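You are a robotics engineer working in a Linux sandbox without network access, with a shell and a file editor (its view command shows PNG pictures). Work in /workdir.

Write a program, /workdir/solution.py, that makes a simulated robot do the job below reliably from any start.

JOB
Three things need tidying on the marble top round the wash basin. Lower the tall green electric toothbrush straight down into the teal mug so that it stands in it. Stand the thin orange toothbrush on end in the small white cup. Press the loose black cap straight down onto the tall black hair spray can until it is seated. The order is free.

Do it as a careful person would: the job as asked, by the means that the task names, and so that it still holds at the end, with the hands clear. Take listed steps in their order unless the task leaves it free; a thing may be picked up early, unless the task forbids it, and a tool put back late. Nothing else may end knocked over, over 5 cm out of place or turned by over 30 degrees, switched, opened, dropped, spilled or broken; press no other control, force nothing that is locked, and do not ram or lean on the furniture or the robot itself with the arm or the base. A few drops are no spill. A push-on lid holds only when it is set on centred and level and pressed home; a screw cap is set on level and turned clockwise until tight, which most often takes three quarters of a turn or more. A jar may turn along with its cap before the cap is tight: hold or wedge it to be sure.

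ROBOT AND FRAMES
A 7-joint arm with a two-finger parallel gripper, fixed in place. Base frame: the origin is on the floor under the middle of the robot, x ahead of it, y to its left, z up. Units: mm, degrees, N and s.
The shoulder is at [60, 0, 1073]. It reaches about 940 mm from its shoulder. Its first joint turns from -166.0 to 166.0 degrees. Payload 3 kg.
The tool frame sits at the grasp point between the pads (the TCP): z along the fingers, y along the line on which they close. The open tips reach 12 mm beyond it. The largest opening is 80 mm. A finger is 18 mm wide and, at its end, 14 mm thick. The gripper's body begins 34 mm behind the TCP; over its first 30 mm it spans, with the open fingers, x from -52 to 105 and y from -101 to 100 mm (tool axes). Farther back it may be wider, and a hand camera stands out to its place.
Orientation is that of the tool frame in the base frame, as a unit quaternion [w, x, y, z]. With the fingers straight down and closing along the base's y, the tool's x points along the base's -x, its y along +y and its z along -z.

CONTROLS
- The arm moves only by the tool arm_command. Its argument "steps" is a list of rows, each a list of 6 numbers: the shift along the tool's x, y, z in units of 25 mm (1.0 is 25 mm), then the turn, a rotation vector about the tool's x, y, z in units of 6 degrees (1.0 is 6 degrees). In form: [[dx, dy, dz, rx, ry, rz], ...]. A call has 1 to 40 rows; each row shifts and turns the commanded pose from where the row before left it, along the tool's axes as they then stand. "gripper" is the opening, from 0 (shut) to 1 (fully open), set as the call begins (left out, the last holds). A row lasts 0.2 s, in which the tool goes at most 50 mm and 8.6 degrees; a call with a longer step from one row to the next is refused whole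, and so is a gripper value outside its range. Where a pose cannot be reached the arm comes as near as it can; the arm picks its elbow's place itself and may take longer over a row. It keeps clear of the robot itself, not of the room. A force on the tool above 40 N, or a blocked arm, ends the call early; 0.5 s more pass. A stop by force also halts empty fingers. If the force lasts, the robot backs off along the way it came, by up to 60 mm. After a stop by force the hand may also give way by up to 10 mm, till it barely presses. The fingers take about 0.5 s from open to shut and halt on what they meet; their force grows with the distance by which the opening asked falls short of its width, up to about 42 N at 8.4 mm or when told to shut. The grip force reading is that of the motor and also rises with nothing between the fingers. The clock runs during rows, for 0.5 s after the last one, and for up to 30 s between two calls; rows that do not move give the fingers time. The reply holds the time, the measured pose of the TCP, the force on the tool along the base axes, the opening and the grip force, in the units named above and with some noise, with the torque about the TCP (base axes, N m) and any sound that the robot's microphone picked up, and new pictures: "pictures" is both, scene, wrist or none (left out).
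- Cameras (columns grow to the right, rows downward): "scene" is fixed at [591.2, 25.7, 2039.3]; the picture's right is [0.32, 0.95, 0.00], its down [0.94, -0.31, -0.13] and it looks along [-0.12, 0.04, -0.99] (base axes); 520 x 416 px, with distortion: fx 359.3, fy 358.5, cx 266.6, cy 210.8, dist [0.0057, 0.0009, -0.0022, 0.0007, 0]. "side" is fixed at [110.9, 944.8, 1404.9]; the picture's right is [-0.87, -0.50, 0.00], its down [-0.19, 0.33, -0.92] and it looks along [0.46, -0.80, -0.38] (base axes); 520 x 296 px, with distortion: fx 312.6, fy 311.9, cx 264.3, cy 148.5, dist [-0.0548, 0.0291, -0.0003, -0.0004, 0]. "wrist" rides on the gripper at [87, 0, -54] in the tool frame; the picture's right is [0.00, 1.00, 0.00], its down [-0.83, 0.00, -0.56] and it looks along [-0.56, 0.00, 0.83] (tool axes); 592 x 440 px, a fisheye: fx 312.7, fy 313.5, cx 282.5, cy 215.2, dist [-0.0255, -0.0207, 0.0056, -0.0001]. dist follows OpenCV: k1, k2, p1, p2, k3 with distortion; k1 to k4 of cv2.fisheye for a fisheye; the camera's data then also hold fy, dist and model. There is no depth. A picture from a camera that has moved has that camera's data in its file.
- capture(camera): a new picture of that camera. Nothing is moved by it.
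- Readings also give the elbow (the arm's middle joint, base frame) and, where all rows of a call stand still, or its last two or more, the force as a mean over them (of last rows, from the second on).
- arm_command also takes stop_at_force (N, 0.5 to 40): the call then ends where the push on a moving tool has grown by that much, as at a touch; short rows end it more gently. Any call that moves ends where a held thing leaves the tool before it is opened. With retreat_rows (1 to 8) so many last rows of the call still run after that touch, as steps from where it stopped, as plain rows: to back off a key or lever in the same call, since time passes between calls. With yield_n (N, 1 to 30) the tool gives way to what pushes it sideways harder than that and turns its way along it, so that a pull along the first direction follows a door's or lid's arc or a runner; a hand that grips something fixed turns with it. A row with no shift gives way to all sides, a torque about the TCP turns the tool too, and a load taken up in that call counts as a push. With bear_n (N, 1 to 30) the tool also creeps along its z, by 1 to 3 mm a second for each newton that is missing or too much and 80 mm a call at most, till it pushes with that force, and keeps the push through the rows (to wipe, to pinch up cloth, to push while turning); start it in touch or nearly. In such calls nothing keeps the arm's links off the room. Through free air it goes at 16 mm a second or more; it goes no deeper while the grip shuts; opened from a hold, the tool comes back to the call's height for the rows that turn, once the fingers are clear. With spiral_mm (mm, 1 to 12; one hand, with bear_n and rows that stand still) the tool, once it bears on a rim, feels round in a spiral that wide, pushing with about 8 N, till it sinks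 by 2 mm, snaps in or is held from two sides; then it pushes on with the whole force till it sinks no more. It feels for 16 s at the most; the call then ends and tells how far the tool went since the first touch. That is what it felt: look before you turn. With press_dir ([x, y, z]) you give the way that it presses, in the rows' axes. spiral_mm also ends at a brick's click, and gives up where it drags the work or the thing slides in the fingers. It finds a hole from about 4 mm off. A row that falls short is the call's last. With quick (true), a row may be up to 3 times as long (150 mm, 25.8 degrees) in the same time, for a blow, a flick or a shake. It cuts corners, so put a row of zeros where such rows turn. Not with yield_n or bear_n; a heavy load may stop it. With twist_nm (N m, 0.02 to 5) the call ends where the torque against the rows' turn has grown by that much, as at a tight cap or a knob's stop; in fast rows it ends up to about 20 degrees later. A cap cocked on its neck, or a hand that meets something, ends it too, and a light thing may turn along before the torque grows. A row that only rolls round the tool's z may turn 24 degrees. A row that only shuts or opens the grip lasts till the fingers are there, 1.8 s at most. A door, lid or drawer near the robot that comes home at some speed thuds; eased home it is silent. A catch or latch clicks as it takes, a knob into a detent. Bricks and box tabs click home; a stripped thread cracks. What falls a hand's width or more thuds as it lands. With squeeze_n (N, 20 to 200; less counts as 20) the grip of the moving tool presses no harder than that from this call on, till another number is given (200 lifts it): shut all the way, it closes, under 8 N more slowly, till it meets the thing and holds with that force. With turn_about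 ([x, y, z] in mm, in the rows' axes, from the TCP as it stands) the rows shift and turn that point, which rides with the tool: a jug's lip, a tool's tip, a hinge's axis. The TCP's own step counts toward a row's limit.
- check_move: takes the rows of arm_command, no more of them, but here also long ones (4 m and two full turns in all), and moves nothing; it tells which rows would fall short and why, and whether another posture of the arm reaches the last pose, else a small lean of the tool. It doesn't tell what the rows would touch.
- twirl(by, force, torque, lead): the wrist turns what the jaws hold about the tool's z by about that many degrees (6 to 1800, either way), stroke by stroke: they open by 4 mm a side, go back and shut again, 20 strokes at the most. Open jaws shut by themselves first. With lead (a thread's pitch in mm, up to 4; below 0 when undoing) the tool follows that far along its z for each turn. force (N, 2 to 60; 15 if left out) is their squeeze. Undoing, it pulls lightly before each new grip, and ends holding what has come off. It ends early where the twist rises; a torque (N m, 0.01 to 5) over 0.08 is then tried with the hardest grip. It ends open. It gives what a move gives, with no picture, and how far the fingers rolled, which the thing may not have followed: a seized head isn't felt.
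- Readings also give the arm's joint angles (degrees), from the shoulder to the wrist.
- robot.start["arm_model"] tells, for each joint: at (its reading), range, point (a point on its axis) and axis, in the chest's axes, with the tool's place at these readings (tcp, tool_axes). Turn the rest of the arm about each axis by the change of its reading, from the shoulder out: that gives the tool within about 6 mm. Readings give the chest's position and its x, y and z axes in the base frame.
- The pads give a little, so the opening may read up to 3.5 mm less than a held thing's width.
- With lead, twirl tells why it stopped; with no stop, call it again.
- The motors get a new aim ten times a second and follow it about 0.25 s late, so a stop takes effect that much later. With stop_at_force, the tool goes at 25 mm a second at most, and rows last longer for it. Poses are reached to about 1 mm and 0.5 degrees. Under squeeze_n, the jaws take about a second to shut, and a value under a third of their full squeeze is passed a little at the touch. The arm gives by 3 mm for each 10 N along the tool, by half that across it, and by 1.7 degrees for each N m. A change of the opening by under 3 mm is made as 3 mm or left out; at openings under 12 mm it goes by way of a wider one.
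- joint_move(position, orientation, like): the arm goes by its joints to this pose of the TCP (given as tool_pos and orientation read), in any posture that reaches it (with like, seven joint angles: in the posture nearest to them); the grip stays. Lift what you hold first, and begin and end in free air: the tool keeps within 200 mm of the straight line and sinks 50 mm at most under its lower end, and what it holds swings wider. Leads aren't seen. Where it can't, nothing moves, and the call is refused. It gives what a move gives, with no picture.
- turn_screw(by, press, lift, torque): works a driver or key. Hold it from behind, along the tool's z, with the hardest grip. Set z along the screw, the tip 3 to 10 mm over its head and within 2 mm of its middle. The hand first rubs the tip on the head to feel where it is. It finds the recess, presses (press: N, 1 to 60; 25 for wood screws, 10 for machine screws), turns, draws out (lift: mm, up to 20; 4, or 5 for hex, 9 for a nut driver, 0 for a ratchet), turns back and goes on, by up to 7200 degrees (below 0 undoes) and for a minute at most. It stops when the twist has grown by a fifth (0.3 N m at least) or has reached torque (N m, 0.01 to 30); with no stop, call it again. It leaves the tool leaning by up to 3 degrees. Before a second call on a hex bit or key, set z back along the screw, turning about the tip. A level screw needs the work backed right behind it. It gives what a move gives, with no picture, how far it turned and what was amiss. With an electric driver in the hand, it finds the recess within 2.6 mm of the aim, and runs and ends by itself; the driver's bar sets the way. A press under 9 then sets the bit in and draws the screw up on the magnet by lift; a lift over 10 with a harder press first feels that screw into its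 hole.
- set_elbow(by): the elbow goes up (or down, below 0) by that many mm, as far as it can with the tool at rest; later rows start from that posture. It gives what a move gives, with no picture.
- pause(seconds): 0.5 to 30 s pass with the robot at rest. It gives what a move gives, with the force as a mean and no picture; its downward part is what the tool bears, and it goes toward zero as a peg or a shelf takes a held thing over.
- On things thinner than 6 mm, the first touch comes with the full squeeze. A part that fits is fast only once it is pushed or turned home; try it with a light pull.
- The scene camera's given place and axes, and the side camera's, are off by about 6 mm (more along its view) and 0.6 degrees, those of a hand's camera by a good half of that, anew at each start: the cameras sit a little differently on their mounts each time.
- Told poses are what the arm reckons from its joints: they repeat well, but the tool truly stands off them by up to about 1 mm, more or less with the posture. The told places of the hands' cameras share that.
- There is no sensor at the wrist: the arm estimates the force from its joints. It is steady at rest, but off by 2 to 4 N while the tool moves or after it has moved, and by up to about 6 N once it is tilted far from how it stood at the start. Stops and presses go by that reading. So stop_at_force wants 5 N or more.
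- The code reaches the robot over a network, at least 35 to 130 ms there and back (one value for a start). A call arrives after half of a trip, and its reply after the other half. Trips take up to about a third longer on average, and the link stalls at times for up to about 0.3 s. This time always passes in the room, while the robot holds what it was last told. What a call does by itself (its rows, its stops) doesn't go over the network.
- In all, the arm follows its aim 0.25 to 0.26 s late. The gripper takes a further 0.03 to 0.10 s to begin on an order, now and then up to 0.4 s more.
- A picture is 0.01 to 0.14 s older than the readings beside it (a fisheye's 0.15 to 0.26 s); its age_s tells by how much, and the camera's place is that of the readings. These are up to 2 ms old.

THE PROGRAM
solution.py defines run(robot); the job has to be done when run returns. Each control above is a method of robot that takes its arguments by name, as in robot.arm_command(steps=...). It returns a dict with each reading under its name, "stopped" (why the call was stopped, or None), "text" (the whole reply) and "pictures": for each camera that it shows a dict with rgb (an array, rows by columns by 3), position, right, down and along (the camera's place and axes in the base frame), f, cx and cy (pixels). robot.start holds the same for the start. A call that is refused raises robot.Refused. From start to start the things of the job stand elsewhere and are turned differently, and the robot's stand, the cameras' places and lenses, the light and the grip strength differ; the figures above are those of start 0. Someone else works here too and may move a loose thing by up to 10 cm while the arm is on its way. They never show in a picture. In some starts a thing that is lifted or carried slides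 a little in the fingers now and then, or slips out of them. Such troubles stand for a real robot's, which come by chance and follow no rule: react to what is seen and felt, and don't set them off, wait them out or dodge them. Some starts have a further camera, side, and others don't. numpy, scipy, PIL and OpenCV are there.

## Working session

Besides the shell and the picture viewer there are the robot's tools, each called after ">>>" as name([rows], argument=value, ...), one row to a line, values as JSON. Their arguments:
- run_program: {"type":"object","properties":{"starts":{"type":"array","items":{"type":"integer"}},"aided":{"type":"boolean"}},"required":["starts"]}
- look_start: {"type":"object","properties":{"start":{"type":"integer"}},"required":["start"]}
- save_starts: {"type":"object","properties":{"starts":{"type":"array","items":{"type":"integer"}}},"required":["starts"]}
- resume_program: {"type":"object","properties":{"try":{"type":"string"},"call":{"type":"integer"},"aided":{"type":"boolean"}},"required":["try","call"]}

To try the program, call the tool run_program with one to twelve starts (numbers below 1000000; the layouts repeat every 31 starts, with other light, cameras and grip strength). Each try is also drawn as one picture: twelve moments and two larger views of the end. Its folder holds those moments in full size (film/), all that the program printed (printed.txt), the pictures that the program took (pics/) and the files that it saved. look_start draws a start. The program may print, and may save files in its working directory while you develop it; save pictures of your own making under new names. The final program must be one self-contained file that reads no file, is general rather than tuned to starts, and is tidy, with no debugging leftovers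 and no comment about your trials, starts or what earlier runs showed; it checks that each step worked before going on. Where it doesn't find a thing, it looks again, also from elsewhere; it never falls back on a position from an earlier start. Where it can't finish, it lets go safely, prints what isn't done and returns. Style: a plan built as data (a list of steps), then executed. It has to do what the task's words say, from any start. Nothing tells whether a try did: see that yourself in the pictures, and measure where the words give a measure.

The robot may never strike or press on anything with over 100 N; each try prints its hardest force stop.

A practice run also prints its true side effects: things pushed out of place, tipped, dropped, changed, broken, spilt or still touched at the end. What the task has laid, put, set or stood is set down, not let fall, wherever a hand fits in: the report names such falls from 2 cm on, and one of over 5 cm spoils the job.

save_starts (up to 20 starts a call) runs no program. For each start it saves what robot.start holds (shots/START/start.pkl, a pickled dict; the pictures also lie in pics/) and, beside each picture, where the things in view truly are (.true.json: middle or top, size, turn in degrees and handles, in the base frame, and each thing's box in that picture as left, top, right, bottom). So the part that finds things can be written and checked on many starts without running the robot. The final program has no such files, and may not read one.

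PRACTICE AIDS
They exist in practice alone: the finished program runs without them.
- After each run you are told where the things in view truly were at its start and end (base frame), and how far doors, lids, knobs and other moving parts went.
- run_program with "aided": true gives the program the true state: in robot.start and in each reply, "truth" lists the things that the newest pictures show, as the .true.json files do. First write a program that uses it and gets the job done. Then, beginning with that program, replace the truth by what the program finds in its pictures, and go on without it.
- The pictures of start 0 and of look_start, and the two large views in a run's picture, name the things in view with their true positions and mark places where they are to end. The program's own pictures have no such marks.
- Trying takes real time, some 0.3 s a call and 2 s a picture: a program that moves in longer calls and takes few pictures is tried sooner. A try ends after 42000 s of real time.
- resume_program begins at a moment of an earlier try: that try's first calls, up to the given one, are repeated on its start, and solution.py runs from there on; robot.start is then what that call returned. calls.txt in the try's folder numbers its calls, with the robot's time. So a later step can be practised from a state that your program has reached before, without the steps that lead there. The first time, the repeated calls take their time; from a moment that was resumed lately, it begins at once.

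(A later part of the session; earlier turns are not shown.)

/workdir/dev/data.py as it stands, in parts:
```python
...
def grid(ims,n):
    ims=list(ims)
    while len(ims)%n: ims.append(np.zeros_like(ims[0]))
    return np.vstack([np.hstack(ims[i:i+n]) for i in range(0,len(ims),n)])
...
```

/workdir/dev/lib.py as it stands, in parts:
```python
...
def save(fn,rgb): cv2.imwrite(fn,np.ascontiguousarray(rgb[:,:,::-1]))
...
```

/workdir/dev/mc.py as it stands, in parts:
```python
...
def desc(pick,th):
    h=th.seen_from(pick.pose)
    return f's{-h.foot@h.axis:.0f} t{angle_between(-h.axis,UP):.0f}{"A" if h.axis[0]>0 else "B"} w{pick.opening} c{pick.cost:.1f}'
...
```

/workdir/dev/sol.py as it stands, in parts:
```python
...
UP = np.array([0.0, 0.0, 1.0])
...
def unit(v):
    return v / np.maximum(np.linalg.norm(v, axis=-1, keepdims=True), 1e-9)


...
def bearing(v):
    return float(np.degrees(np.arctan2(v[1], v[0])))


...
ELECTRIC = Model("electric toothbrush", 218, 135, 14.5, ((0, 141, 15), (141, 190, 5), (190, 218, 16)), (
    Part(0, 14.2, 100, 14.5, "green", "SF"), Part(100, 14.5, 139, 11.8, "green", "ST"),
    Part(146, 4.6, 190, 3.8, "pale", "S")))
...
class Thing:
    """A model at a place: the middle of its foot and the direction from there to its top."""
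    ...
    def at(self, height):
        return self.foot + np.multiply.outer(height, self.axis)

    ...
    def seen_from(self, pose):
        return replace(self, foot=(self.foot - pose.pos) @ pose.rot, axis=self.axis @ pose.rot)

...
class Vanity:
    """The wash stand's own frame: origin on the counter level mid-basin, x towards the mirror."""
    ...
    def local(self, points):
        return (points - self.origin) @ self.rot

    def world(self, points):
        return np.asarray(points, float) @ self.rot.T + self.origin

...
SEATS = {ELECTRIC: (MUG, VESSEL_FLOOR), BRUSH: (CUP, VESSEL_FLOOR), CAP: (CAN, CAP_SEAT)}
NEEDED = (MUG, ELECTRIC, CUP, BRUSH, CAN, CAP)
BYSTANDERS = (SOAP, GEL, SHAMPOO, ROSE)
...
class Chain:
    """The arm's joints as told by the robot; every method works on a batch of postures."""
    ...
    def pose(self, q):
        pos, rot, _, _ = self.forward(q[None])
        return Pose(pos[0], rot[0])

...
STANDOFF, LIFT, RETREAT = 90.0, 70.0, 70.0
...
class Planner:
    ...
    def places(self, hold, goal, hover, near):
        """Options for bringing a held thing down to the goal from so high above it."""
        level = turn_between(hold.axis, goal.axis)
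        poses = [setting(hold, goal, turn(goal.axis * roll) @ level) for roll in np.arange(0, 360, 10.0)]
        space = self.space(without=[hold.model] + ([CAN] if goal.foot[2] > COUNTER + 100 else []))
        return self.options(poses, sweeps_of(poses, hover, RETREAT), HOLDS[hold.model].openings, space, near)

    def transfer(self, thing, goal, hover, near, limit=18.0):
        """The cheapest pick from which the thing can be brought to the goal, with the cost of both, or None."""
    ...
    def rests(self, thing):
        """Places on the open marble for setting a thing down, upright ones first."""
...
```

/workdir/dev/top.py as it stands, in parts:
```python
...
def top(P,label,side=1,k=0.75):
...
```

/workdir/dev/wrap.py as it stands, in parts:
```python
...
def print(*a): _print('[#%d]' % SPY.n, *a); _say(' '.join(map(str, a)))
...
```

```bash
cd /workdir && export OMP_NUM_THREADS=1 OPENBLAS_NUM_THREADS=1; python dev/caps.py 025 027 028 | cut -c1-190; cat runs/028_start73/printed.txt | cut -c1-200 | head -40; cat runs/028_start70/printed.txt | cut -c1-200 | head
```

```text
025_start31 111 tilt22 servo [ 0.6  -0.09] canerr [ 1.28 -0.6 ] holderr [0.73 0.05] true [ 1.15 -0.74] 1.4 snap 4
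025_start32 136 tilt22 servo [-0.55  0.22] canerr [ 0.72 -0.8 ] holderr [ 1.27 -1.13] true [-1.1   0.55] 1.2 snap 5
025_start33 115 tilt22 servo [-0.46  0.75] canerr [-0.75  0.89] holderr [0.47 1.34] true [-1.69  0.31] 1.7 snap 6
025_start34 233 tilt22 servo [-1.2  -0.93] canerr [ 1.29 -1.53] holderr [ 0.83 -1.13] true [-0.73 -1.33] 1.5 snap 6
025_start36 136 tilt22 servo [-0.12  0.73] canerr [ 0.45 -0.78] holderr [ 0.57 -0.59] true [-0.25  0.54] 0.6 snap 5
025_start37 212 tilt28 servo [-0.67 -0.19] canerr [-0.2 -0.3] holderr [ 0.4 -0.4] true [-1.27 -0.09] 1.3 snap 4
025_start38 151 tilt23 servo [-0.46  0.1 ] canerr [-1.    0.47] holderr [-0.97 -0.61] true [-0.5   1.17] 1.3 snap 4
025_start39 172 tilt0 servo [-1.05 -0.45] canerr [-0.64 -1.29] holderr [0.35 0.2 ] true [-2.03 -1.94] 2.8 snap None
025_start39 239 tilt22 servo [-3.   -0.33] canerr [ 0.49 -0.7 ] holderr [ 0.62 -0.52] true [-3.13 -0.51] 3.2 snap None
025_start39 306 tilt22 servo [5.53 0.52] canerr [ 0.61 -0.01] holderr [4.72 0.27] true [1.42 0.24] 1.4 snap 5
025_start40 148 tilt22 servo [ 0.41 -0.05] canerr [-0.58 -0.8 ] holderr [ 0.04 -0.67] true [-0.2  -0.17] 0.3 snap 6
025_start42 181 tilt28 servo [ 0.09 -0.57] canerr [ 0.91 -0.79] holderr [ 1.21 -1.09] true [-0.21 -0.27] 0.3 snap 4
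025_start43 141 tilt22 servo [-0.85 -0.09] canerr [0.84 0.14] holderr [2.28 0.86] true [-2.28 -0.8 ] 2.4 snap 5
025_start44 145 tilt22 servo [0.32 0.64] canerr [-0.64 -0.42] holderr [ 0.81 -0.57] true [-1.13  0.79] 1.4 snap 5
027_start51 143 tilt28 servo [ 0.26 -0.5 ] canerr [0.5 2. ] holderr [-0.2  0.8] true [0.96 0.7 ] 1.2 snap 6
027_start52 139 tilt22 servo [-0.47  0.01] canerr [-0.09  0.35] holderr [0.67 0.08] true [-1.22  0.28] 1.3 snap 5
027_start53 141 tilt22 servo [-0.33 -0.33] canerr [-0.06  0.08] holderr [-0.5  -0.03] true [ 0.1  -0.22] 0.2 snap 6
027_start54 173 tilt22 servo [0.48 0.7 ] canerr [-0.5  0.1] holderr [-0.  -0.1] true [-0.02  0.9 ] 0.9 snap 4
027_start55 118 tilt22 servo [-0.52 -0.44] canerr [-0.37 -0.45] holderr [ 0.97 -0.6 ] true [-1.85 -0.29] 1.9 snap 6
027_start56 206 tilt22 servo [-0.68 -0.05] canerr [-0.17  1.29] holderr [0.59 1.38] true [-1.43 -0.14] 1.4 snap 6
027_start57 140 tilt22 servo [0.27 0.38] canerr [-0.4  0.3] holderr [ 0.6 -0.1] true [-0.73  0.79] 1.1 snap 5
027_start58 179 tilt28 servo [0.19 0.28] canerr [-1.29 -0.18] holderr [-1.81 -0.49] true [0.71 0.59] 0.9 snap 5
027_start59 145 tilt1 servo [0.22 0.04] canerr [-0.09 -1.44] holderr [ 0.1  -0.17] true [ 0.04 -1.23] 1.2 snap 4
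027_start60 148 tilt22 servo [-0.11  0.6 ] canerr [-1.2 -0.6] holderr [-0.5  0.6] true [-0.81 -0.6 ] 1.0 snap 6
027_start61 178 tilt22 servo [ 0.02 -0.04] canerr [-0.97 -0.27] holderr [-0.2  -0.03] true [-0.75 -0.28] 0.8 snap 33
027_start62 143 tilt22 servo [-0.6  -0.32] canerr [0.33 0.55] holderr [0.84 0.62] true [-1.11 -0.4 ] 1.2 snap 7
028_start56 168 tilt22 servo [-0.3   0.19] canerr [-0.13  1.43] holderr [0.87 1.3 ] true [-1.29  0.32] 1.3 snap 5
028_start63 137 tilt22 servo [ 0.13 -0.08] canerr [-0.48  0.14] holderr [-0.44  0.05] true [0.09 0.02] 0.1 snap 5
028_start64 193 tilt22 servo [-0.05  0.4 ] canerr [-2.25 -1.14] holderr [-0.92 -0.97] true [-1.37  0.23] 1.4 snap 6
028_start65 142 tilt22 servo [0.21 0.08] canerr [-1.24 -0.39] holderr [-1.15 -0.18] true [ 0.12 -0.13] 0.2 snap 5
028_start66 222 tilt22 servo [-0.21  0.14] canerr [-0.37 -0.56] holderr [-0.74 -0.32] true [ 0.16 -0.1 ] 0.2 snap 6
028_start67 136 tilt23 servo [-0.33 -0.56] canerr [0.2  0.46] holderr [1.96 0.2 ] true [-2.09 -0.3 ] 2.1 snap 5
028_start68 226 tilt28 servo [0.4  0.35] canerr [ 0.6 -0.2] holderr [-1.   0.1] true [2.   0.05] 2.0 snap 7
028_start69 173 tilt22 servo [-0.09 -0.18] canerr [-0.53  0.3 ] holderr [-0.22 -0.03] true [-0.39  0.15] 0.4 snap 7
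028_start70 148 tilt0 servo [ 0.48 -0.26] canerr [0.73 0.05] holderr [-1.52  0.09] true [ 2.73 -0.3 ] 2.7 snap None
028_start70 215 tilt22 servo [ 2.77 -0.42] canerr [-0.45 -0.22] holderr [-3.94  0.71] true [ 6.26 -1.36] 6.4 snap None
028_start70 282 tilt22 servo [-5.31 -0.28] canerr [-0.74  0.43] holderr [-7.    0.01] true [0.96 0.14] 1.0 snap 7
028_start71 150 tilt22 servo [-0.02  0.09] canerr [ 0.24 -0.21] holderr [-0.2   0.35] true [ 0.41 -0.46] 0.6 snap 5
028_start72 144 tilt28 servo [0.25 0.22] canerr [-0.56 -0.2 ] holderr [0.12 0.26] true [-0.43 -0.24] 0.5 snap 5
028_start73 210 tilt28 servo [-0.25  0.1 ] canerr [1.7 0.1] holderr [-2.6  0.6] true [ 4.05 -0.4 ] 4.1 snap None
028_start73 281 tilt40 servo [2.76 0.78] canerr [2.  0.1] holderr [-3.3  -0.09] true [8.06 0.96] 8.1 snap None
028_start73 352 tilt40 servo [-5.67  0.5 ] canerr [2.4 0.1] holderr [-7.2  0.4] true [3.93 0.2 ] 3.9 snap None
028_start73 423 tilt40 servo [ 3.3  -0.07] canerr [2.3 0. ] holderr [-0.9 -0. ] true [ 6.5  -0.07] 6.5 snap None
028_start73 494 tilt40 servo [ 3.48 -0.15] canerr [ 2.4 -0.2] holderr [-4.1  0.9] true [ 9.98 -1.24] 10.1 snap None
028_start73 717 tilt60 servo [-5.72  0.44] canerr [ 1.82 -0.04] holderr [-1.48  0.79] true [-2.42 -0.38] 2.4 snap None
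028_start73 789 tilt40 servo [3.1  0.38] canerr [ 1.3 -0.1] holderr [ 4.7  -0.01] true [-0.3   0.28] 0.4 snap 6
46 mean [-0.08  0.05  0.16 -0.11 -0.33  0.05  0.41 -0.1 ] sd [2.02 0.4  1.05 0.69 2.2  0.62 2.71 0.65]
[#30] stand the electric toothbrush in the mug: the electric toothbrush has shifted in the fingers
[#133] stand the orange toothbrush in the cup: something is in the hand's way
[#134] stand the orange toothbrush in the cup: the orange toothbrush slipped out of the fingers
[#565] press the cap onto the spray can: something is in the hand's way
[#626] press the cap onto the spray can: the fingers missed the black cap
[#670]    #670 REFUSED joint_move it found no way there; nothing moved
[#672]    #672 REFUSED joint_move it found no way there; nothing moved
[#675]    #675 REFUSED joint_move it found no way there; nothing moved
[#675] press the cap onto the spray can: a joint move was refused (it found no way there; nothing moved)
[#678]    #678 REFUSED joint_move it found no way there; nothing moved
[#679]    #679 REFUSED joint_move it found no way there; nothing moved
[#681]    #681 REFUSED joint_move it found no way there; nothing moved
[#681] skipping a view: a joint move was refused (it found no way there; nothing moved)
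[#694] press the cap onto the spray can: the black cap lies otherwise than it seemed
[#810] done: stand the electric toothbrush in the mug
[#810] done: stand the orange toothbrush in the cup
[#810] done: press the cap onto the spray can
cpu 66 s
[#352] done: stand the electric toothbrush in the mug
[#352] done: stand the orange toothbrush in the cup
[#352] done: press the cap onto the spray can
cpu 42 s
```

```bash
cd /workdir && cat dev/calls.py; python dev/calls.py 028_start73 195 260 | cut -c1-220
```

```text
"""calls.py RUN a b : readings of calls"""
import sys; sys.path.insert(0,'/workdir/dev')
from data import *
log=loadlog('/workdir/runs/'+sys.argv[1]);a,b=map(int,sys.argv[2:4])
for n,k,o in log[1:]:
    if a<=k['n']<=b:
        kk={x:y for x,y in k.items() if x not in('steps','n','position','orientation','like')}
        tr=[(t['name'][-12:],t.get('centre'),t.get('tilt')) for t in (o.get('truth') or []) if o.get('pictures') and 'centre' in t and any(w in t['name'] for w in sys.argv[4:])]
        print(k['n'],n[:5],len(k.get('steps',[])),kk,'t',o.get('time_s'),o.get('tool_pos'),'F',o.get('ft_force'),'w',o.get('grip_width'),'g',o.get('gripper_force'),(o.get('stopped') or '')[:45],o.get('heard') or '',tr or '')
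195 arm_c 2 {'pictures': 'wrist'} t 359.0 [571.2, -74.1, 936.3] F [-0.5, 1.1, 1.1] w 79.8 g 0.1   
196 arm_c 8 {'stop_at_force': 8} t 361.2 [578.9, -88.7, 905.1] F [0.5, 0.9, 0.5] w 79.8 g 0.1   
197 arm_c 2 {'pictures': 'wrist'} t 362.1 [578.8, -88.7, 905.1] F [0.5, 0.9, 0.5] w 79.8 g 0.1   
198 arm_c 5 {'gripper': 0.0, 'squeeze_n': 20} t 364.9 [578.6, -88.8, 905.1] F [0.2, 0.5, -0.7] w 41.0 g 18.3   
199 arm_c 2 {'pictures': 'wrist'} t 365.8 [578.6, -88.8, 905.1] F [0.3, 0.6, -0.7] w 41.0 g 18.1   
200 arm_c 10 {} t 368.4 [579.0, -89.2, 975.1] F [1.8, 0.5, -1.1] w 40.3 g 18.5   
201 arm_c 2 {'pictures': 'wrist'} t 369.3 [579.0, -89.3, 975.0] F [1.9, 0.6, -1.0] w 40.3 g 18.8   
202 joint 0 {} t 370.7 [579.3, -88.4, 1035.2] F [-1.2, 0.7, -1.6] w 40.3 g 18.2   
203 joint 0 {} t 373.1 [655.7, -77.2, 1109.1] F [-1.5, 1.4, -1.5] w 40.3 g 18.4   
204 joint 0 {} t 374.8 [690.4, -77.8, 1136.3] F [-1.1, -1.1, 1.1] w 40.3 g 18.2   
205 joint 0 {} t 376.4 [725.5, -94.2, 1130.1] F [-1.8, 0.5, 1.3] w 39.9 g 16.7   
206 arm_c 2 {'pictures': 'wrist'} t 377.4 [725.4, -94.0, 1130.2] F [-1.7, 0.5, 1.3] w 39.9 g 17.5   
207 arm_c 4 {'stop_at_force': 8} t 379.2 [751.0, -93.4, 1124.6] F [-1.5, 1.6, 0.4] w 39.9 g 16.8   
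208 arm_c 2 {'pictures': 'wrist'} t 380.2 [751.0, -93.5, 1124.8] F [-1.4, 1.6, 0.2] w 39.9 g 17.5   
209 arm_c 5 {'stop_at_force': 8} t 382.3 [750.9, -93.4, 1109.2] F [-1.0, 0.9, -0.2] w 44.1 g 21.8   
210 arm_c 2 {'pictures': 'wrist'} t 383.2 [750.9, -93.4, 1109.1] F [-0.9, 0.9, -0.2] w 44.5 g 20.1   
211 arm_c 6 {'stop_at_force': 8} t 385.1 [751.0, -94.0, 1087.1] F [-0.1, 0.0, 0.9] w 44.5 g 19.6   
212 arm_c 2 {'stop_at_force': 8} t 386.0 [751.0, -93.9, 1087.2] F [-0.1, 0.0, 0.9] w 44.5 g 20.0   
213 arm_c 18 {'stop_at_force': 6} t 389.4 [751.5, -93.8, 1075.5] F [-1.2, 0.1, 1.1] w 44.5 g 20.4 stopped in row 14: the force on the tool chan  
214 arm_c 4 {} t 390.8 [751.5, -93.8, 1075.5] F [-0.6, 0.2, 4.6] w 44.5 g 19.8   
215 arm_c 4 {} t 392.1 [751.5, -93.8, 1075.5] F [-0.6, 0.5, 8.0] w 44.5 g 19.6   
216 arm_c 4 {} t 393.4 [751.5, -93.8, 1075.5] F [-0.5, 0.5, 10.8] w 44.5 g 20.1   
217 arm_c 4 {} t 394.8 [751.5, -93.9, 1075.5] F [-0.4, 0.7, 14.0] w 44.5 g 19.4   
218 arm_c 4 {} t 396.1 [751.6, -93.9, 1075.5] F [-2.0, 1.2, 17.0] w 44.5 g 19.6   
219 arm_c 4 {} t 397.5 [751.6, -94.0, 1075.4] F [-2.3, 1.2, 20.1] w 44.5 g 19.9   
220 arm_c 4 {} t 398.8 [751.6, -94.0, 1075.4] F [-2.3, 1.5, 22.9] w 44.5 g 19.6   
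221 arm_c 4 {} t 400.1 [751.7, -94.0, 1075.3] F [-2.8, 1.4, 25.8] w 44.5 g 20.0   
222 arm_c 4 {} t 401.5 [751.5, -93.8, 1065.7] F [-3.1, 0.3, 15.3] w 44.5 g 19.9   
223 arm_c 2 {} t 402.4 [751.7, -93.6, 1065.9] F [-1.3, 0.2, 2.3] w 44.5 g 19.6   
224 arm_c 5 {'gripper': 0.975} t 404.1 [751.5, -93.5, 1065.7] F [-1.1, 0.4, 1.2] w 78.3 g 0.0   
225 arm_c 10 {} t 406.7 [718.5, -93.6, 1127.5] F [0.7, -0.1, 1.5] w 78.3 g 0.1   
226 joint 0 {} t 407.5 [718.5, -93.5, 1134.4] F [-1.7, 1.1, 0.7] w 78.3 g 0.1   
227 arm_c 5 {'gripper': 1.0} t 409.1 [718.5, -93.5, 1134.1] F [-1.7, 1.1, 0.6] w 78.3 g 0.2   
228 joint 0 {} t 410.8 [605.7, 7.3, 1204.3] F [1.0, 0.7, 1.2] w 78.3 g 0.0   
229 joint 0 {} t 412.3 [506.4, 35.9, 1170.0] F [0.2, -0.1, 0.4] w 78.3 g 0.0   
230 arm_c 2 {'pictures': 'wrist'} t 413.3 [506.5, 35.8, 1170.2] F [0.4, 0.7, 0.4] w 78.3 g 0.1   
231 joint 0 {} t 414.8 [508.0, -12.1, 1175.0] F [0.4, 0.7, -0.7] w 78.3 g 0.2   
232 joint 0 {} t 416.3 [511.5, -35.0, 1175.5] F [-0.5, 0.7, -0.3] w 78.3 g 0.0   
233 joint 0 {} t 417.8 [526.4, -44.2, 1180.0] F [0.1, -0.6, 0.3] w 78.3 g 0.1   
234 arm_c 2 {'pictures': 'wrist'} t 418.8 [526.3, -43.9, 1180.2] F [0.5, -0.6, 0.2] w 78.3 g 0.0   
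235 arm_c 5 {'gripper': 0.0, 'squeeze_n': 200} t 420.9 [526.3, -43.9, 1180.1] F [0.5, -0.6, 0.2] w 0.0 g 25.0   
236 joint 0 {} t 422.5 [660.1, -51.7, 1187.6] F [-2.8, 0.7, 0.7] w 0.0 g 24.8   
237 joint 0 {} t 424.0 [748.2, -94.0, 1194.8] F [-1.6, 2.1, 0.7] w 0.0 g 25.1   
238 arm_c 2 {'pictures': 'wrist'} t 424.9 [748.2, -93.8, 1194.9] F [-1.6, 2.2, 0.8] w 0.0 g 25.3   
239 arm_c 13 {'stop_at_force': 8} t 428.0 [749.0, -94.3, 1139.0] F [-3.2, 1.1, 1.2] w 0.0 g 24.8   
240 arm_c 2 {'pictures': 'wrist'} t 429.0 [748.9, -94.1, 1139.2] F [-3.2, 1.0, 1.2] w 0.0 g 24.9   
241 arm_c 6 {'stop_at_force': 8} t 430.7 [748.5, -94.2, 1117.1] F [-2.6, 1.3, 2.6] w 0.0 g 25.0   
242 arm_c 2 {'pictures': 'wrist'} t 431.7 [748.5, -94.0, 1117.3] F [-2.7, 1.2, 2.6] w 0.0 g 25.0   
243 arm_c 15 {'stop_at_force': 6} t 434.9 [748.4, -94.4, 1105.3] F [-2.2, 0.8, 2.4] w 0.0 g 24.6 stopped in row 14: the force on the tool chan  
244 arm_c 4 {} t 436.3 [748.9, -93.9, 1105.2] F [-2.3, 0.9, 5.6] w 0.0 g 25.3   
245 arm_c 4 {} t 437.6 [748.4, -94.0, 1105.2] F [-2.3, 0.8, 8.7] w 0.0 g 25.4   
246 arm_c 4 {} t 439.0 [748.4, -93.9, 1105.1] F [-2.5, 1.1, 11.1] w 0.0 g 24.3   
247 arm_c 4 {} t 440.3 [748.3, -94.3, 1105.0] F [-3.1, 0.9, 14.0] w 0.0 g 25.0   
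248 arm_c 4 {} t 441.6 [748.5, -94.3, 1105.0] F [-2.5, 0.8, 15.5] w 0.0 g 24.2   
249 arm_c 4 {} t 443.0 [747.7, -94.9, 1104.9] F [-2.7, 0.1, 19.2] w 0.0 g 24.5   
250 arm_c 4 {} t 444.3 [748.0, -95.0, 1104.8] F [-2.6, 0.1, 22.3] w 0.0 g 25.2   
251 arm_c 4 {} t 445.6 [747.8, -94.5, 1104.8] F [-2.0, -0.1, 25.1] w 0.0 g 24.4   
252 arm_c 4 {} t 447.0 [747.8, -95.0, 1104.7] F [-2.1, -0.1, 28.2] w 0.0 g 24.8   
253 arm_c 4 {} t 448.3 [747.2, -95.8, 1104.7] F [-2.5, 0.4, 31.8] w 0.0 g 25.1   
254 arm_c 3 {} t 449.5 [748.3, -94.1, 1105.1] F [-1.9, 0.9, 1.4] w 0.0 g 25.5   
255 arm_c 8 {} t 451.6 [748.2, -93.7, 1194.7] F [-1.6, 1.6, 0.5] w 0.0 g 25.0   
256 arm_c 5 {'gripper': 1.0} t 453.5 [748.1, -93.6, 1194.7] F [-1.7, 1.6, 0.4] w 79.4 g 0.0   
257 joint 0 {} t 455.2 [631.5, 32.3, 1180.4] F [-1.0, 1.4, 2.5] w 79.4 g 0.0   
258 joint 0 {} t 456.7 [506.0, 35.4, 1170.2] F [-0.5, -0.1, 0.2] w 79.4 g 0.0   
259 arm_c 2 {'pictures': 'wrist'} t 457.7 [506.3, 35.4, 1170.2] F [-0.7, 0.0, -0.2] w 79.4 g 0.0   
260 joint 0 {} t 459.3 [514.0, -9.1, 1171.7] F [-0.2, 2.2, -1.1] w 79.4 g 0.1   
```

```bash
cd /workdir && cat dev/x4.py; python dev/calls.py 028_start73 205 300 cap can | grep pictures | cut -c1-260
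```

```text
_let_go, _run0 = Tidier.let_go, _run
def _tipper(self, opening):
    if self.hold.model is BRUSH and not hasattr(self, 'tipped'):
        self.tipped = True; arm = self.arm
        r = np.random.default_rng(int(abs(arm.eye.mount_error).sum() * 1e6))
        foot = self.hold.thing.carried_by(arm.pose).foot
        back = unit(arm.aim.rot[:, 2] * [1, 1, 0]); way = turn(UP * r.uniform(-110, 110)) @ back
        rot = turn(np.cross(UP, way) * 9)
        arm.glide(Pose(foot + rot @ (arm.aim.pos - foot) + UP, rot @ arm.aim.rot), 3)
        print('FORCED TIP', bearing(way))
    return _let_go(self, opening)
Tidier.let_go = _tipper
PLAN = [(Tidier.survey,), (Tidier.perform, JOBS[0]), (Tidier.perform, JOBS[1]), (Tidier.straighten, JOBS[1]), (Tidier.rise,)]
206 arm_c 2 {'pictures': 'wrist'} t 377.4 [725.4, -94.0, 1130.2] F [-1.7, 0.5, 1.3] w 39.9 g 17.5   [('ir spray can', [750.0, -94.0, 979.0], 0), ('pray can cap', [728.0, -94.0, 1124.0], 0), ('poo flip cap', [728.0, -161.0, 1038.0], None), ('gel flip cap', [624
208 arm_c 2 {'pictures': 'wrist'} t 380.2 [751.0, -93.5, 1124.8] F [-1.4, 1.6, 0.2] w 39.9 g 17.5   [('ir spray can', [750.0, -94.0, 979.0], 0), ('pray can cap', [754.0, -94.0, 1119.0], 0), ('poo flip cap', [728.0, -161.0, 1038.0], None), ('gel flip cap', [624
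210 arm_c 2 {'pictures': 'wrist'} t 383.2 [750.9, -93.4, 1109.1] F [-0.9, 0.9, -0.2] w 44.5 g 20.1   [('ir spray can', [750.0, -94.0, 979.0], 0), ('pray can cap', [754.0, -94.0, 1103.0], 0), ('poo flip cap', [728.0, -161.0, 1038.0], None), ('gel flip cap', [62
230 arm_c 2 {'pictures': 'wrist'} t 413.3 [506.5, 35.8, 1170.2] F [0.4, 0.7, 0.4] w 78.3 g 0.1   [('ir spray can', [750.0, -94.0, 979.0], 0), ('gel flip cap', [624.0, -189.0, 1068.0], None), ('pray can cap', [755.0, -94.0, 1069.0], 0), ('poo flip cap', [728.0,
234 arm_c 2 {'pictures': 'wrist'} t 418.8 [526.3, -43.9, 1180.2] F [0.5, -0.6, 0.2] w 78.3 g 0.0   [('ir spray can', [750.0, -94.0, 979.0], 0), ('gel flip cap', [624.0, -189.0, 1068.0], None), ('pray can cap', [755.0, -94.0, 1069.0], 0), ('poo flip cap', [728.
238 arm_c 2 {'pictures': 'wrist'} t 424.9 [748.2, -93.8, 1194.9] F [-1.6, 2.2, 0.8] w 0.0 g 25.3   [('ir spray can', [750.0, -94.0, 979.0], 0), ('pray can cap', [755.0, -94.0, 1069.0], 0), ('poo flip cap', [728.0, -161.0, 1038.0], None), ('gel flip cap', [624.
240 arm_c 2 {'pictures': 'wrist'} t 429.0 [748.9, -94.1, 1139.2] F [-3.2, 1.0, 1.2] w 0.0 g 24.9   [('ir spray can', [750.0, -94.0, 979.0], 0), ('pray can cap', [755.0, -94.0, 1069.0], 0), ('poo flip cap', [728.0, -161.0, 1038.0], None), ('gel flip cap', [624.
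242 arm_c 2 {'pictures': 'wrist'} t 431.7 [748.5, -94.0, 1117.3] F [-2.7, 1.2, 2.6] w 0.0 g 25.0   [('ir spray can', [750.0, -94.0, 979.0], 0), ('pray can cap', [755.0, -94.0, 1069.0], 0), ('poo flip cap', [728.0, -161.0, 1038.0], None), ('gel flip cap', [624.
259 arm_c 2 {'pictures': 'wrist'} t 457.7 [506.3, 35.4, 1170.2] F [-0.7, 0.0, -0.2] w 79.4 g 0.0   [('ir spray can', [750.0, -94.0, 979.0], 0), ('gel flip cap', [624.0, -189.0, 1068.0], None), ('pray can cap', [755.0, -94.0, 1069.0], 0), ('poo flip cap', [728.
263 arm_c 2 {'pictures': 'wrist'} t 463.3 [526.4, -43.8, 1180.1] F [-0.3, -0.2, 0.1] w 79.4 g 0.0   [('ir spray can', [750.0, -94.0, 979.0], 0), ('gel flip cap', [624.0, -189.0, 1068.0], None), ('pray can cap', [755.0, -94.0, 1069.0], 0), ('poo flip cap', [728
267 arm_c 2 {'pictures': 'wrist'} t 468.9 [693.8, -93.7, 1144.2] F [-2.3, 1.0, 0.4] w 79.4 g 0.0   [('ir spray can', [750.0, -94.0, 979.0], 0), ('pray can cap', [755.0, -94.0, 1069.0], 0), ('poo flip cap', [728.0, -161.0, 1038.0], None), ('gel flip cap', [624.
269 arm_c 2 {'pictures': 'wrist'} t 473.0 [729.7, -93.7, 1101.7] F [-0.8, 1.2, 1.5] w 79.4 g 0.1   [('ir spray can', [750.0, -94.0, 979.0], 0), ('pray can cap', [755.0, -94.0, 1069.0], 0), ('poo flip cap', [728.0, -161.0, 1038.0], None), ('gel flip cap', [624.
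271 arm_c 2 {'pictures': 'wrist'} t 476.3 [751.6, -93.6, 1074.7] F [-0.6, 1.3, 0.7] w 79.4 g 0.0   [('ir spray can', [750.0, -94.0, 979.0], 0), ('pray can cap', [755.0, -94.0, 1069.0], 0), ('poo flip cap', [728.0, -161.0, 1038.0], None), ('r bottle cap', [765.
273 arm_c 2 {'pictures': 'wrist'} t 480.2 [751.7, -93.6, 1074.7] F [-0.6, 1.4, 0.6] w 44.5 g 18.8   [('ir spray can', [750.0, -94.0, 979.0], 0), ('pray can cap', [755.0, -94.0, 1070.0], 0), ('poo flip cap', [728.0, -161.0, 1038.0], None), ('r bottle cap', [765
275 arm_c 2 {'pictures': 'wrist'} t 483.7 [751.4, -93.8, 1145.3] F [0.7, 1.1, 0.5] w 44.5 g 18.2   [('ir spray can', [750.0, -94.0, 979.0], 0), ('pray can cap', [755.0, -94.0, 1140.0], 0), ('poo flip cap', [728.0, -161.0, 1038.0], None), ('gel flip cap', [624.
277 arm_c 2 {'pictures': 'wrist'} t 485.8 [701.9, -93.7, 1129.4] F [-0.8, 0.3, 1.2] w 44.5 g 18.7   [('ir spray can', [750.0, -94.0, 979.0], 0), ('pray can cap', [705.0, -94.0, 1124.0], 0), ('poo flip cap', [728.0, -161.0, 1038.0], None), ('gel flip cap', [624
279 arm_c 2 {'pictures': 'wrist'} t 489.6 [751.3, -93.8, 1125.2] F [-1.4, 0.2, 0.8] w 44.5 g 18.3   [('ir spray can', [750.0, -94.0, 979.0], 0), ('pray can cap', [755.0, -94.0, 1120.0], 0), ('poo flip cap', [728.0, -161.0, 1038.0], None), ('gel flip cap', [624
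281 arm_c 2 {'pictures': 'wrist'} t 492.1 [751.7, -94.1, 1108.9] F [-1.4, -0.8, 0.2] w 44.5 g 18.0   [('ir spray can', [750.0, -94.0, 979.0], 0), ('pray can cap', [755.0, -94.0, 1104.0], 0), ('poo flip cap', [728.0, -161.0, 1038.0], None), ('gel flip cap', [62
```

```bash
cd /workdir && cat runs/028_start68/printed.txt | cut -c1-200; grep -v "follow\|held\|search\|seated" runs/028_start68/trace.txt | cut -c1-200 | head -90
```

```text
[#31] stand the electric toothbrush in the mug: the electric toothbrush has shifted in the fingers
[#65] stand the electric toothbrush in the mug: the electric toothbrush has shifted in the fingers
[#95] stand the electric toothbrush in the mug: the electric toothbrush has shifted in the fingers
[#303] stand the electric toothbrush in the mug: the electric toothbrush is no longer where it was
[#404] stand the electric toothbrush in the mug: there is no room to grasp the electric toothbrush
[#508] stand the electric toothbrush in the mug: there is no room to grasp the electric toothbrush
[#608] stand the electric toothbrush in the mug: there is no room to grasp the electric toothbrush
[#608] NOT done: stand the electric toothbrush in the mug
[#608] done: stand the orange toothbrush in the cup
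[#608] done: press the cap onto the spray can
cpu 245 s
#18 transfer electric toothbrush cost 2.0 w64
stand the electric toothbrush in the mug: the electric toothbrush has shifted in the fingers
#36 arm_command stop=stopped in row 5: the force on the tool changed by as much as was asked; the commanded pose now lies on the ro heard=None F=[3.7, -2.8, -0.9] at [487.3, 550.3, 1065.5] w=7.0
#51 transfer electric toothbrush cost 1.9 w64
stand the electric toothbrush in the mug: the electric toothbrush has shifted in the fingers
#67 arm_command stop=stopped in row 13: the force on the tool changed by as much as was asked; the commanded pose now lies on the r heard=None F=[3.5, 0.0, 1.8] at [489.4, 541.3, 1046.7] w=7.8
#81 transfer electric toothbrush cost 1.9 w64
stand the electric toothbrush in the mug: the electric toothbrush has shifted in the fingers
#96 arm_command stop=stopped in row 24: the force on the tool changed by as much as was asked; the commanded pose now lies on the r heard=None F=[2.6, -1.1, -0.1] at [488.0, 541.8, 1018.2] w=24.2
#110 transfer orange toothbrush None
#110 restage (array([-244.,  161.,    8.]), array([0.7, 0.7, 0. ]))
#110 drag [ 13. -13.   0.]
#120 arm_command stop=stopped in row 13: the force on the tool changed by as much as was asked; the commanded pose now lies on the r heard=None F=[1.4, -1.8, -1.9] at [519.2, 464.9, 904.0] w=0.0
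#134 transfer orange toothbrush None
#134 restage (array([ -0., 300.,   8.]), array([1., 0., 0.]))
#134 drag [52.  0.  0.]
#144 arm_command stop=stopped in row 14: the force on the tool changed by as much as was asked; the commanded pose now lies on the r heard=None F=[1.0, -0.5, -0.4] at [528.6, 454.5, 903.9] w=0.0
#160 transfer orange toothbrush cost 6.6 w32
#160 drag None
#186 arm_command stop=stopped in row 10: the force on the tool changed by as much as was asked; the commanded pose now lies on the r heard=None F=[2.5, -4.6, 0.5] at [586.2, 577.9, 1004.2] w=12.1
#199 transfer black cap cost 4.8 w78
#229 arm_command stop=stopped in row 12: the force on the tool changed by as much as was asked; the commanded pose now lies on the r heard=None F=[-0.7, -0.6, -0.4] at [750.2, -138.5, 1076.8] w=44.5
#236 arm_command stop=None heard=snap F=[-2.2, 0.1, 19.6] at [750.4, -138.6, 1075.3] w=44.5
#256 transfer electric toothbrush None
#256 restage (array([-109.,  315.,   18.]), array([1., 0., 0.]))
#256 drag None
#278 arm_command stop=stopped in row 33: the force on the tool changed by as much as was asked; the commanded pose now lies on the r heard=click F=[-0.3, -0.4, 0.6] at [517.1, 469.1, 897.1] w=26.1
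#294 transfer electric toothbrush None
#294 restage (array([-94., 315.,  18.]), array([1., 0., 0.]))
#294 drag None
stand the electric toothbrush in the mug: the electric toothbrush is no longer where it was
#316 transfer electric toothbrush None
#316 restage (array([-94., 315.,  18.]), array([1., 0., 0.]))
#316 drag [25.99926995 -0.19483903  0.        ]
#324 arm_command stop=stopped in row 12: the force on the tool changed by as much as was asked; the commanded pose now lies on the r heard=None F=[-0.5, -0.3, 1.8] at [419.4, 459.2, 922.9] w=0.0
#340 transfer electric toothbrush None
#340 restage (array([-94., 315.,  18.]), array([1., 0., 0.]))
#340 restage (array([-19., 300.,  18.]), array([1., 0., 0.]))
#340 restage (array([-94., 315.,  18.]), array([1., 0., 0.]))
#340 restage (array([-94., 315.,  18.]), array([1., 0., 0.]))
#340 drag None
#357 arm_command stop=stopped in row 32: the force on the tool changed by as much as was asked; the commanded pose now lies on the r heard=click F=[0.3, 0.4, 1.3] at [455.1, 468.5, 906.3] w=29.6
#372 transfer electric toothbrush None
#372 restage (array([-94., 315.,  18.]), array([1., 0., 0.]))
#372 drag None
#389 arm_command stop=stopped in row 31: the force on the tool changed by as much as was asked; the commanded pose now lies on the r heard=None F=[0.1, -2.2, 1.3] at [535.7, 469.0, 896.9] w=26.1
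#404 transfer electric toothbrush None
stand the electric toothbrush in the mug: there is no room to grasp the electric toothbrush
#417 transfer electric toothbrush None
#417 restage (array([-94., 315.,  18.]), array([1., 0., 0.]))
#417 drag None
#433 arm_command stop=stopped in row 33: the force on the tool changed by as much as was asked; the commanded pose now lies on the r heard=None F=[1.8, -0.1, 1.2] at [534.2, 468.6, 895.1] w=26.1
#448 transfer electric toothbrush None
#448 restage (array([-94., 315.,  18.]), array([1., 0., 0.]))
#448 drag None
#461 arm_command stop=stopped in row 31: the force on the tool changed by as much as was asked; the commanded pose now lies on the r heard=None F=[0.6, -0.8, 0.5] at [534.8, 465.8, 894.5] w=26.1
#476 transfer electric toothbrush None
#476 restage (array([-94., 315.,  18.]), array([1., 0., 0.]))
#476 drag None
#493 arm_command stop=stopped in row 33: the force on the tool changed by as much as was asked; the commanded pose now lies on the r heard=None F=[1.0, -1.1, 1.4] at [532.5, 467.5, 894.5] w=26.1
#508 transfer electric toothbrush None
stand the electric toothbrush in the mug: there is no room to grasp the electric toothbrush
#521 transfer electric toothbrush None
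#521 restage (array([-94., 315.,  18.]), array([1., 0., 0.]))
#521 drag None
#534 arm_command stop=stopped in row 30: the force on the tool changed by as much as was asked; the commanded pose now lies on the r heard=None F=[0.7, 0.0, 1.6] at [531.0, 468.9, 894.5] w=26.1
#549 transfer electric toothbrush None
#549 restage (array([-94., 315.,  18.]), array([1., 0., 0.]))
#549 drag None
#562 arm_command stop=stopped in row 31: the force on the tool changed by as much as was asked; the commanded pose now lies on the r heard=None F=[0.6, -1.4, 1.1] at [532.1, 467.9, 894.3] w=26.1
#577 transfer electric toothbrush None
#577 restage (array([-94., 315.,  18.]), array([1., 0., 0.]))
#577 drag None
#593 arm_command stop=stopped in row 33: the force on the tool changed by as much as was asked; the commanded pose now lies on the r heard=None F=[-0.8, -2.0, 1.1] at [534.9, 467.2, 895.0] w=26.1
#608 transfer electric toothbrush None
stand the electric toothbrush in the mug: there is no room to grasp the electric toothbrush
NOT done: stand the electric toothbrush in the mug
done: stand the orange toothbrush in the cup
done: press the cap onto the spray can
```

```bash
cd /workdir && cat dev/data.py dev/top.py | head -90; grep "#404\|#417\|#256" runs/028_start68/trace.txt | cut -c1-200
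```

```text
import sys; sys.path.insert(0,'/workdir/dev')
from lib import loadlog,log_truth,save,truth
import sol; from sol import *
np.set_printoptions(precision=2,suppress=True,linewidth=200)
SURVEYS=(1,2,7,8,9,12,14,16,19,20,23,27)
def pose_of(o): return Pose(np.array(o['tool_pos'],float),Rotation.from_quat(o['orientation'],scalar_first=True).as_matrix())
def views_of(log,eye):
    out=[]
    for n,k,o in log[1:]:
        if 'wrist' in (o.get('pictures') or {}) and 'tool_pos' in o:
            v=View(eye,o['pictures']['wrist'],pose_of(o),o['grip_width']);v.rgb=o['pictures']['wrist']['rgb'];v.n=k.get('n');v.reply=o;out.append(v)
    return out
def true_vanity(T,dx=-160):
    yaw=round((T['rinsing cup']['yaw']%360)-180);tap=np.array(T['basin tap lever']['centre'])
    return Vanity(*(tap+turn([0,0,yaw])@[dx,10,0])[:2],yaw)
def grid(ims,n):
    ims=list(ims)
    while len(ims)%n: ims.append(np.zeros_like(ims[0]))
    return np.vstack([np.hstack(ims[i:i+n]) for i in range(0,len(ims),n)])
NAMES={'electric toothbrush':ELECTRIC,'toothbrush':BRUSH,'tooth mug':MUG,'rinsing cup':CUP,'hair spray can':CAN,'hair spray can cap':CAP,'shower gel bottle':GEL}
def true_things(T):
    out={}
    for n,m in NAMES.items():
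        if n not in T: continue
        t=T[n];c=np.array(t.get('top',t.get('centre')),float)
        if m is BRUSH: a=heading(float(t['yaw']));out[m]=Thing(m,np.array([*c[:2],885])-90*a,a)
        else: out[m]=Thing(m,np.array([*c[:2],880]),UP)
    for n,m in (('shampoo flip cap',SHAMPOO),('soap dispenser pump',SOAP)):
        if n in T: out[m]=Thing(m,np.array([*T[n]['centre'][:2],880.]),UP)
    return out
def draw(v,things,k=1,im=None,col=(255,255,0)):
    if im is None: im=cv2.resize(v.rgb,None,fx=k,fy=k,interpolation=cv2.INTER_CUBIC)
    for t in things:
        for e in outline(t.model,t.foot[None],t.axis[None],v.pos):
            for p in v.project(e.points[0]):
                if np.isfinite(p[0]): cv2.circle(im,tuple(((p+.5)*k-.5).round().astype(int).tolist()),k,col,-1)
    return im
import lib
def layout(s):
    T=truth(s);import glob,pickle
    for f in sorted(glob.glob('/workdir/runs/*_start*/log.pkl')):
        if int(f.split('start')[1].split('/')[0])%31==s and 'basin tap lever' not in T and int(f.split('runs/')[1][:3])>=7:
            for n,k,o in pickle.load(open(f,'rb'))[:12]: T.update({t['name']:t for t in o.get('truth',[])})
    th=true_things(T)
    cupT=T['rinsing cup'];yaw=round((cupT['yaw']%360)-180);R=turn([0,0,yaw])
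    if 'basin tap lever' not in T: return None
    van=true_vanity(T);c=th[CUP].foot
    for m,d in ((MUG,(100,-5)),(CAP,(0,-730)),(GEL,(44,-830)),(SHAMPOO,(148,-802)),(SOAP,(179,-597)),(ROSE,(185,-668))):
        if m not in th or m is SOAP: th[m]=Thing(m,c+R@[*d,0],UP)
    return van,th
def true_now(o):
    """things of a reply whose true pose is plain: upright, or the toothbrush lying flat"""
    out={}
    for t in o.get('truth') or []:
        m=NAMES.get(t['name'])
        if m is None or 'centre' not in t or m is GEL: continue
        c=np.array(t['centre'],float)
        if m is BRUSH:
            if t.get('tilt',0)==0 and c[2]<892: a=heading(float(t['yaw']));out[m]=Thing(m,np.array([*c[:2],885])-90*a,a)
        elif t.get('tilt',0)<=1:
            z=t['foot_top_z'][0] if 'foot_top_z' in t else 880
            out[m]=Thing(m,np.array([*c[:2],z]),UP)
    return out
import sys; sys.path.insert(0,'/workdir/dev')
from mc import *
def top(P,label,side=1,k=0.75):
    x,y=np.meshgrid(np.arange(300,-250,-1/k),np.arange(500,0,-1/k) if side>0 else np.arange(0,-500,-1/k),indexing='ij');p=np.stack([x,y,0*x],-1);van=P.vanity
    im=np.full(x.shape+(3,),60,np.uint8);im[van.edge_margin(p)>0]=(215,200,185);s=van.surface(p);im[s>5]=(255,255,255);im[s<0]=(170,180,200)
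    for m,t in P.things.items():
        for h in np.linspace(0,m.height,40):
            r=[b[2] for b in m.bulk if b[0]<=h<=b[1]][0];c=van.local(t.at(h))
            col={ELECTRIC:(40,150,90),BRUSH:(240,130,20),MUG:(0,110,120),CUP:(150,150,150),CAP:(0,0,0),CAN:(90,0,90)}.get(m,(110,110,200))
            cv2.circle(im,(int(((500 if side>0 else 0)-c[1])*k),int((300-c[0])*k)),int(r*k),col,-1 if not t.is_lying or m is CAP else 1)
    cv2.putText(im,label,(5,im.shape[0]-8),0,.6,(255,60,60),2);return im
if __name__=='__main__':
    ims=[top(sample(sys.argv[1],int(k))[1],k,-1 if 'cap' in sys.argv[1] else 1) for k in sys.argv[2:]];save('/workdir/tmp/a.png',grid(ims,4))
#256  search all score 0.96 mug c=[679.6 588.8 927.5] tilt=0 b=0 ERR=[-0.4 -2.2  0. ] truetilt=None ERR=[-0.4 -2.2 -0.5] truetilt=0
#256  search all score 0.89 toothbrush c=[488.4 543.4 989. ] tilt=0 b=0 ERR=[-0.6 -0.6  0. ] truetilt=0
#256  search all score 0.78 cup c=[579.6 593.9 915. ] tilt=0 b=0 ERR=[-0.4 -2.1  0. ] truetilt=None ERR=[-0.4 -2.1  0. ] truetilt=0
#256 seated orange toothbrush 0.96 toothbrush c=[584.6 589.6 973.4] tilt=4 b=-110 ERR=[-0.4  6.6 -0.6] truetilt=90
#256 transfer electric toothbrush None
#256 restage (array([-109.,  315.,   18.]), array([1., 0., 0.]))
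#256 drag None
#404  search all score 0.89 toothbrush c=[523.3 471.2 894.5] tilt=90 b=-1 ERR=[ 0.3 -1.8 -0.5] truetilt=90
#404 transfer electric toothbrush None
#417  search all score 0.90 toothbrush c=[523.2 471.5 894.5] tilt=90 b=-1 ERR=[ 0.2 -1.5 -0.5] truetilt=90
#417 transfer electric toothbrush None
#417 restage (array([-94., 315.,  18.]), array([1., 0., 0.]))
#417 drag None
```

```bash
cd /workdir && cat dev/mc.py; cat tmp/m1.py; cat > dev/st.py <<'E'
"""planner from a saved state"""
import sys; sys.path.insert(0,'/workdir/dev')
from data import *
import pickle
MODELS={m.name:m for m in NEEDED+BYSTANDERS}
def state(run,n):
    d='/workdir/runs/'+run;S=pickle.load(open(d+'/state.pkl','rb'));log=pickle.load(open(d+'/log.pkl','rb'))
    s=[s for s in S if s[0]>=n][0]
    things={MODELS[k]:Thing(MODELS[k],*v) for k,v in s[1].items() if k in MODELS}
    q=np.array([o for _,k,o in log[1:] if k['n']<=n][-1]['joint angles'],float)
    return Planner(Chain(log[0][2]),Vanity(*s[5]),things),q,s,log
def goal_of(P,m): t,h=SEATS[m];return Thing(m,P.things[t].at(h),UP)
E
cat > tmp/b68.py <<'E'
import sys; sys.path.insert(0,'/workdir/dev')
from st import *
from top import top
import time
ims=[]
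for n in (257,418):
    P,q,s,log=state('028_start68',n);t=P.things[ELECTRIC];g=goal_of(P,ELECTRIC)
    print(P.vanity.local(t.foot),t.axis)
    r=P.transfer(t,g,165,q,40);print('direct',r and r.cost)
    for rest in list(P.rests(t)):
        r=P.transfer(rest,g,165,q,18);p=P.transfer(t,rest,LIFT,q)
        print(P.vanity.local(rest.foot),rest.axis,r and r.cost,p and p.cost)
    ims.append(top(P,str(n)))
save('/workdir/tmp/a.png',grid(ims,2))
E
export OMP_NUM_THREADS=1 OPENBLAS_NUM_THREADS=1; python tmp/b68.py
```

```text
"""mc.py KIND N [seed]: planner coverage for random places. KIND: moved, brush, electric, cap (+ _basin)"""
import sys,time; sys.path.insert(0,'/workdir/dev')
from data import *
import pickle,os
if os.path.exists('/workdir/tmp/layouts.pkl'): LAY=pickle.load(open('/workdir/tmp/layouts.pkl','rb'))
else:
    LAY={}
    for s in range(31):
        L=layout(s)
        if L and all(m in L[1] for m in NEEDED): LAY[s]=((*L[0].origin[:2],L[0].yaw),{m.name:(t.foot,t.axis) for m,t in L[1].items()})
    pickle.dump(LAY,open('/workdir/tmp/layouts.pkl','wb'))
BY={m.name:m for m in NEEDED+BYSTANDERS}
HOV={ELECTRIC:165,BRUSH:115,CAP:50};Q0=np.array([0,-30,0,110,0,90,0.])
def goal_of(th,m): return Thing(m,th[SEATS[m][0]].at(SEATS[m][1]),UP)
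def sample(kind,seed):
    r=np.random.default_rng(seed);s=int(r.choice(list(LAY)));van=Vanity(*LAY[s][0]);th={BY[k]:Thing(BY[k],*v) for k,v in LAY[s][1].items()}
    m={'moved':BRUSH,'brush':BRUSH,'electric':ELECTRIC,'cap':CAP}[kind.split('_')[0]]
    if m is not ELECTRIC: th[ELECTRIC]=goal_of(th,ELECTRIC)
    if m is CAP: th[BRUSH]=goal_of(th,BRUSH)
    P=Planner(Chain(lib.start(s)),van,th);sp=P.space(without=[m]);old=th[m];H=m.height
    for _ in range(3000):
        a=heading(r.uniform(0,360));up=m is CAP and r.random()<.6
        if kind=='moved': a=old.axis;c=old.at(H/2)+heading(r.uniform(0,360))*r.uniform(45,100)
        elif 'basin' in kind: c=van.world([17,0,0]+heading(r.uniform(0,360))*r.uniform(20+m.rest_height,120 if m is BRUSH else 55))
        else: c=old.at(H/2)+(goal_of(th,m).foot-old.at(H/2))*r.random()+heading(r.uniform(0,360))*r.uniform(0,130)
        rest=lambda p,h:np.append(p[:2],880+van.surface(van.local(p))+h)
        if up:
            f=rest(c,0);n=UP if 'basin' not in kind else unit(UP+.208*unit((van.world([17,0,0])-c)*[1,1,0]))
            t=Thing(m,f,n) if r.random()<.4 else Thing(m,f+H*n,-n)
        else:
            f,e=rest(c-a*H/2,m.rest_height),rest(c+a*H/2,m.rest_height);t=Thing(m,f,unit(e-f))
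        line=t.at(np.linspace(0,H,15));loc=van.local(line);rad=np.interp(np.linspace(0,H,15),[0,m.core,m.core+8,H],[m.rest_height]*2+[5 if m is ELECTRIC else m.rest_height]*2)
        if 'basin' in kind:
            if not up and ((loc[:,2]-van.surface(loc)-rad).min()<-2 or abs(t.tilt-90)>15): continue
        elif van.marble_margin(loc[3:-3]).min()<(8 if m is not CAP else 15) or ellipse_distance(loc[:,:2],RIM).min()<m.rest_height: continue
        if sp.clearance(np.column_stack([line,rad])[None])[0]<-3: continue
        th[m]=t;return s,P,t,goal_of(th,m)
    return sample(kind,seed+100000)
def desc(pick,th):
    h=th.seen_from(pick.pose)
    return f's{-h.foot@h.axis:.0f} t{angle_between(-h.axis,UP):.0f}{"A" if h.axis[0]>0 else "B"} w{pick.opening} c{pick.cost:.1f}'
def where(P,t): return f'{P.vanity.local(t.at(t.model.height/2)).round()} tilt{t.tilt:.0f} b{bearing(t.axis@P.vanity.rot):.0f}'
import sys; sys.path.insert(0,'/workdir/dev')
from mc import *
kind,n=sys.argv[1],int(sys.argv[2]);res=[];t0=time.time()
for k in range(n):
    s,P,t,g=sample(kind,k);H=HOV[t.model];o=P.transfer(t,g,H,Q0);r='direct' if o else 'none'
    if not o and t.tilt<135 and P.drag(t,g,H,Q0,24): r='drag'
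    if r=='none' and P.restage(t,g,H,Q0)[0]: r='restage'
    res.append(r)
    if r=='none': print(k,s,where(P,t),flush=True)
print(kind,{r:res.count(r) for r in set(res)},f'{(time.time()-t0)/n:.1f}s each')
[-15.32 390.48   0.  ] [0. 0. 1.]
direct None
[-60. 360.   3.] [0. 0. 1.] None 0.6870444096958468
[  0. 315.   3.] [0. 0. 1.] None 0.6519023714396952
[-60. 435.   3.] [0. 0. 1.] None 0.6728345651151454
[ 90. 300.   3.] [0. 0. 1.] None 0.8583179382249857
[-109.   315.    17.5] [1. 0. 0.] 8.111780899340907 3.0174221512414663
[-19.  300.   17.5] [1. 0. 0.] 7.69134061431739 2.3884124558851627
[-137.07  282.93   17.5 ] [0.71 0.71 0.  ] 6.883377656598771 3.1218006127912896
[167.07 222.93  17.5 ] [-0.71  0.71  0.  ] None 2.7926907591400942
[109.  315.   17.5] [-1. -0.  0.] None 2.5954633713466313
[199.  300.   17.5] [-1. -0.  0.] 6.5157236033508905 2.86667578902284
[ 17.07 437.07  17.5 ] [-0.71 -0.71  0.  ] None 1.249385920916468
[ 12.93 377.07  17.5 ] [ 0.71 -0.71  0.  ] None 2.684465724174636
[-89.63 320.84  14.5 ] [ 1.   -0.02  0.  ]
direct None
[-60. 345.   3.] [0. 0. 1.] None 4.2157707401786055
[-120.  285.    3.] [0. 0. 1.] None 4.200534322087262
[ 15. 315.   3.] [0. 0. 1.] None 4.326033830857389
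[-60. 420.   3.] [0. 0. 1.] None 4.342167804564435
[-94.  315.   17.5] [1. 0. 0.] 5.5073978249220215 4.426464710876673
[-137.07  267.93   17.5 ] [0.71 0.71 0.  ] 7.212095604160903 3.9788634034394272
[-197.07  207.93   17.5 ] [0.71 0.71 0.  ] None 4.466887403665288
[124.  315.   17.5] [-1. -0.  0.] None 6.076813371298771
[ 17.07 422.07  17.5 ] [-0.71 -0.71  0.  ] None 4.554454144137037
[-42.93 362.07  17.5 ] [-0.71 -0.71  0.  ] 6.770503414086317 5.802957186206877
```

```bash
cd /workdir && cat > tmp/b68.py <<'E'
import sys; sys.path.insert(0,'/workdir/dev')
from st import *
from mc import desc
P,q,s,log=state('028_start68',418);t=P.things[ELECTRIC];g=goal_of(P,ELECTRIC);V=P.vanity
for f,a in (((-94,315,17.5),(1,0,0)),((-94,315,14.5),(1,0,0)),((-90,321,17.5),(1,0,0)),((-90,321,14.5),(1,0,0)),((-94,315,14.5),(1,-.02,0)),((-94,310,14.5),(1,0,0))):
    r=Thing(ELECTRIC,V.world(f),V.rot@unit(np.array(a,float)));p=P.transfer(r,g,165,q,18);print(f,a,p and desc(p,r))
    if p:
        pl=P.places(r.seen_from(p.pose),g,165,p.q);print('  places',[(round(x.cost,1),round(bearing(x.pose.rot[:,2]))) for x in pl])
E
export OMP_NUM_THREADS=1 OPENBLAS_NUM_THREADS=1; python tmp/b68.py
```

```text
(-94, 315, 17.5) (1, 0, 0) s122 t80A w48 c5.5
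  places [(np.float64(2.2), 80)]
(-94, 315, 14.5) (1, 0, 0) None
(-90, 321, 17.5) (1, 0, 0) s122 t80A w64 c5.4
  places [(np.float64(2.2), 80)]
(-90, 321, 14.5) (1, 0, 0) None
(-94, 315, 14.5) (1, -0.02, 0) None
(-94, 310, 14.5) (1, 0, 0) s122 t80A w48 c7.1
  places [(np.float64(2.7), 80)]
```

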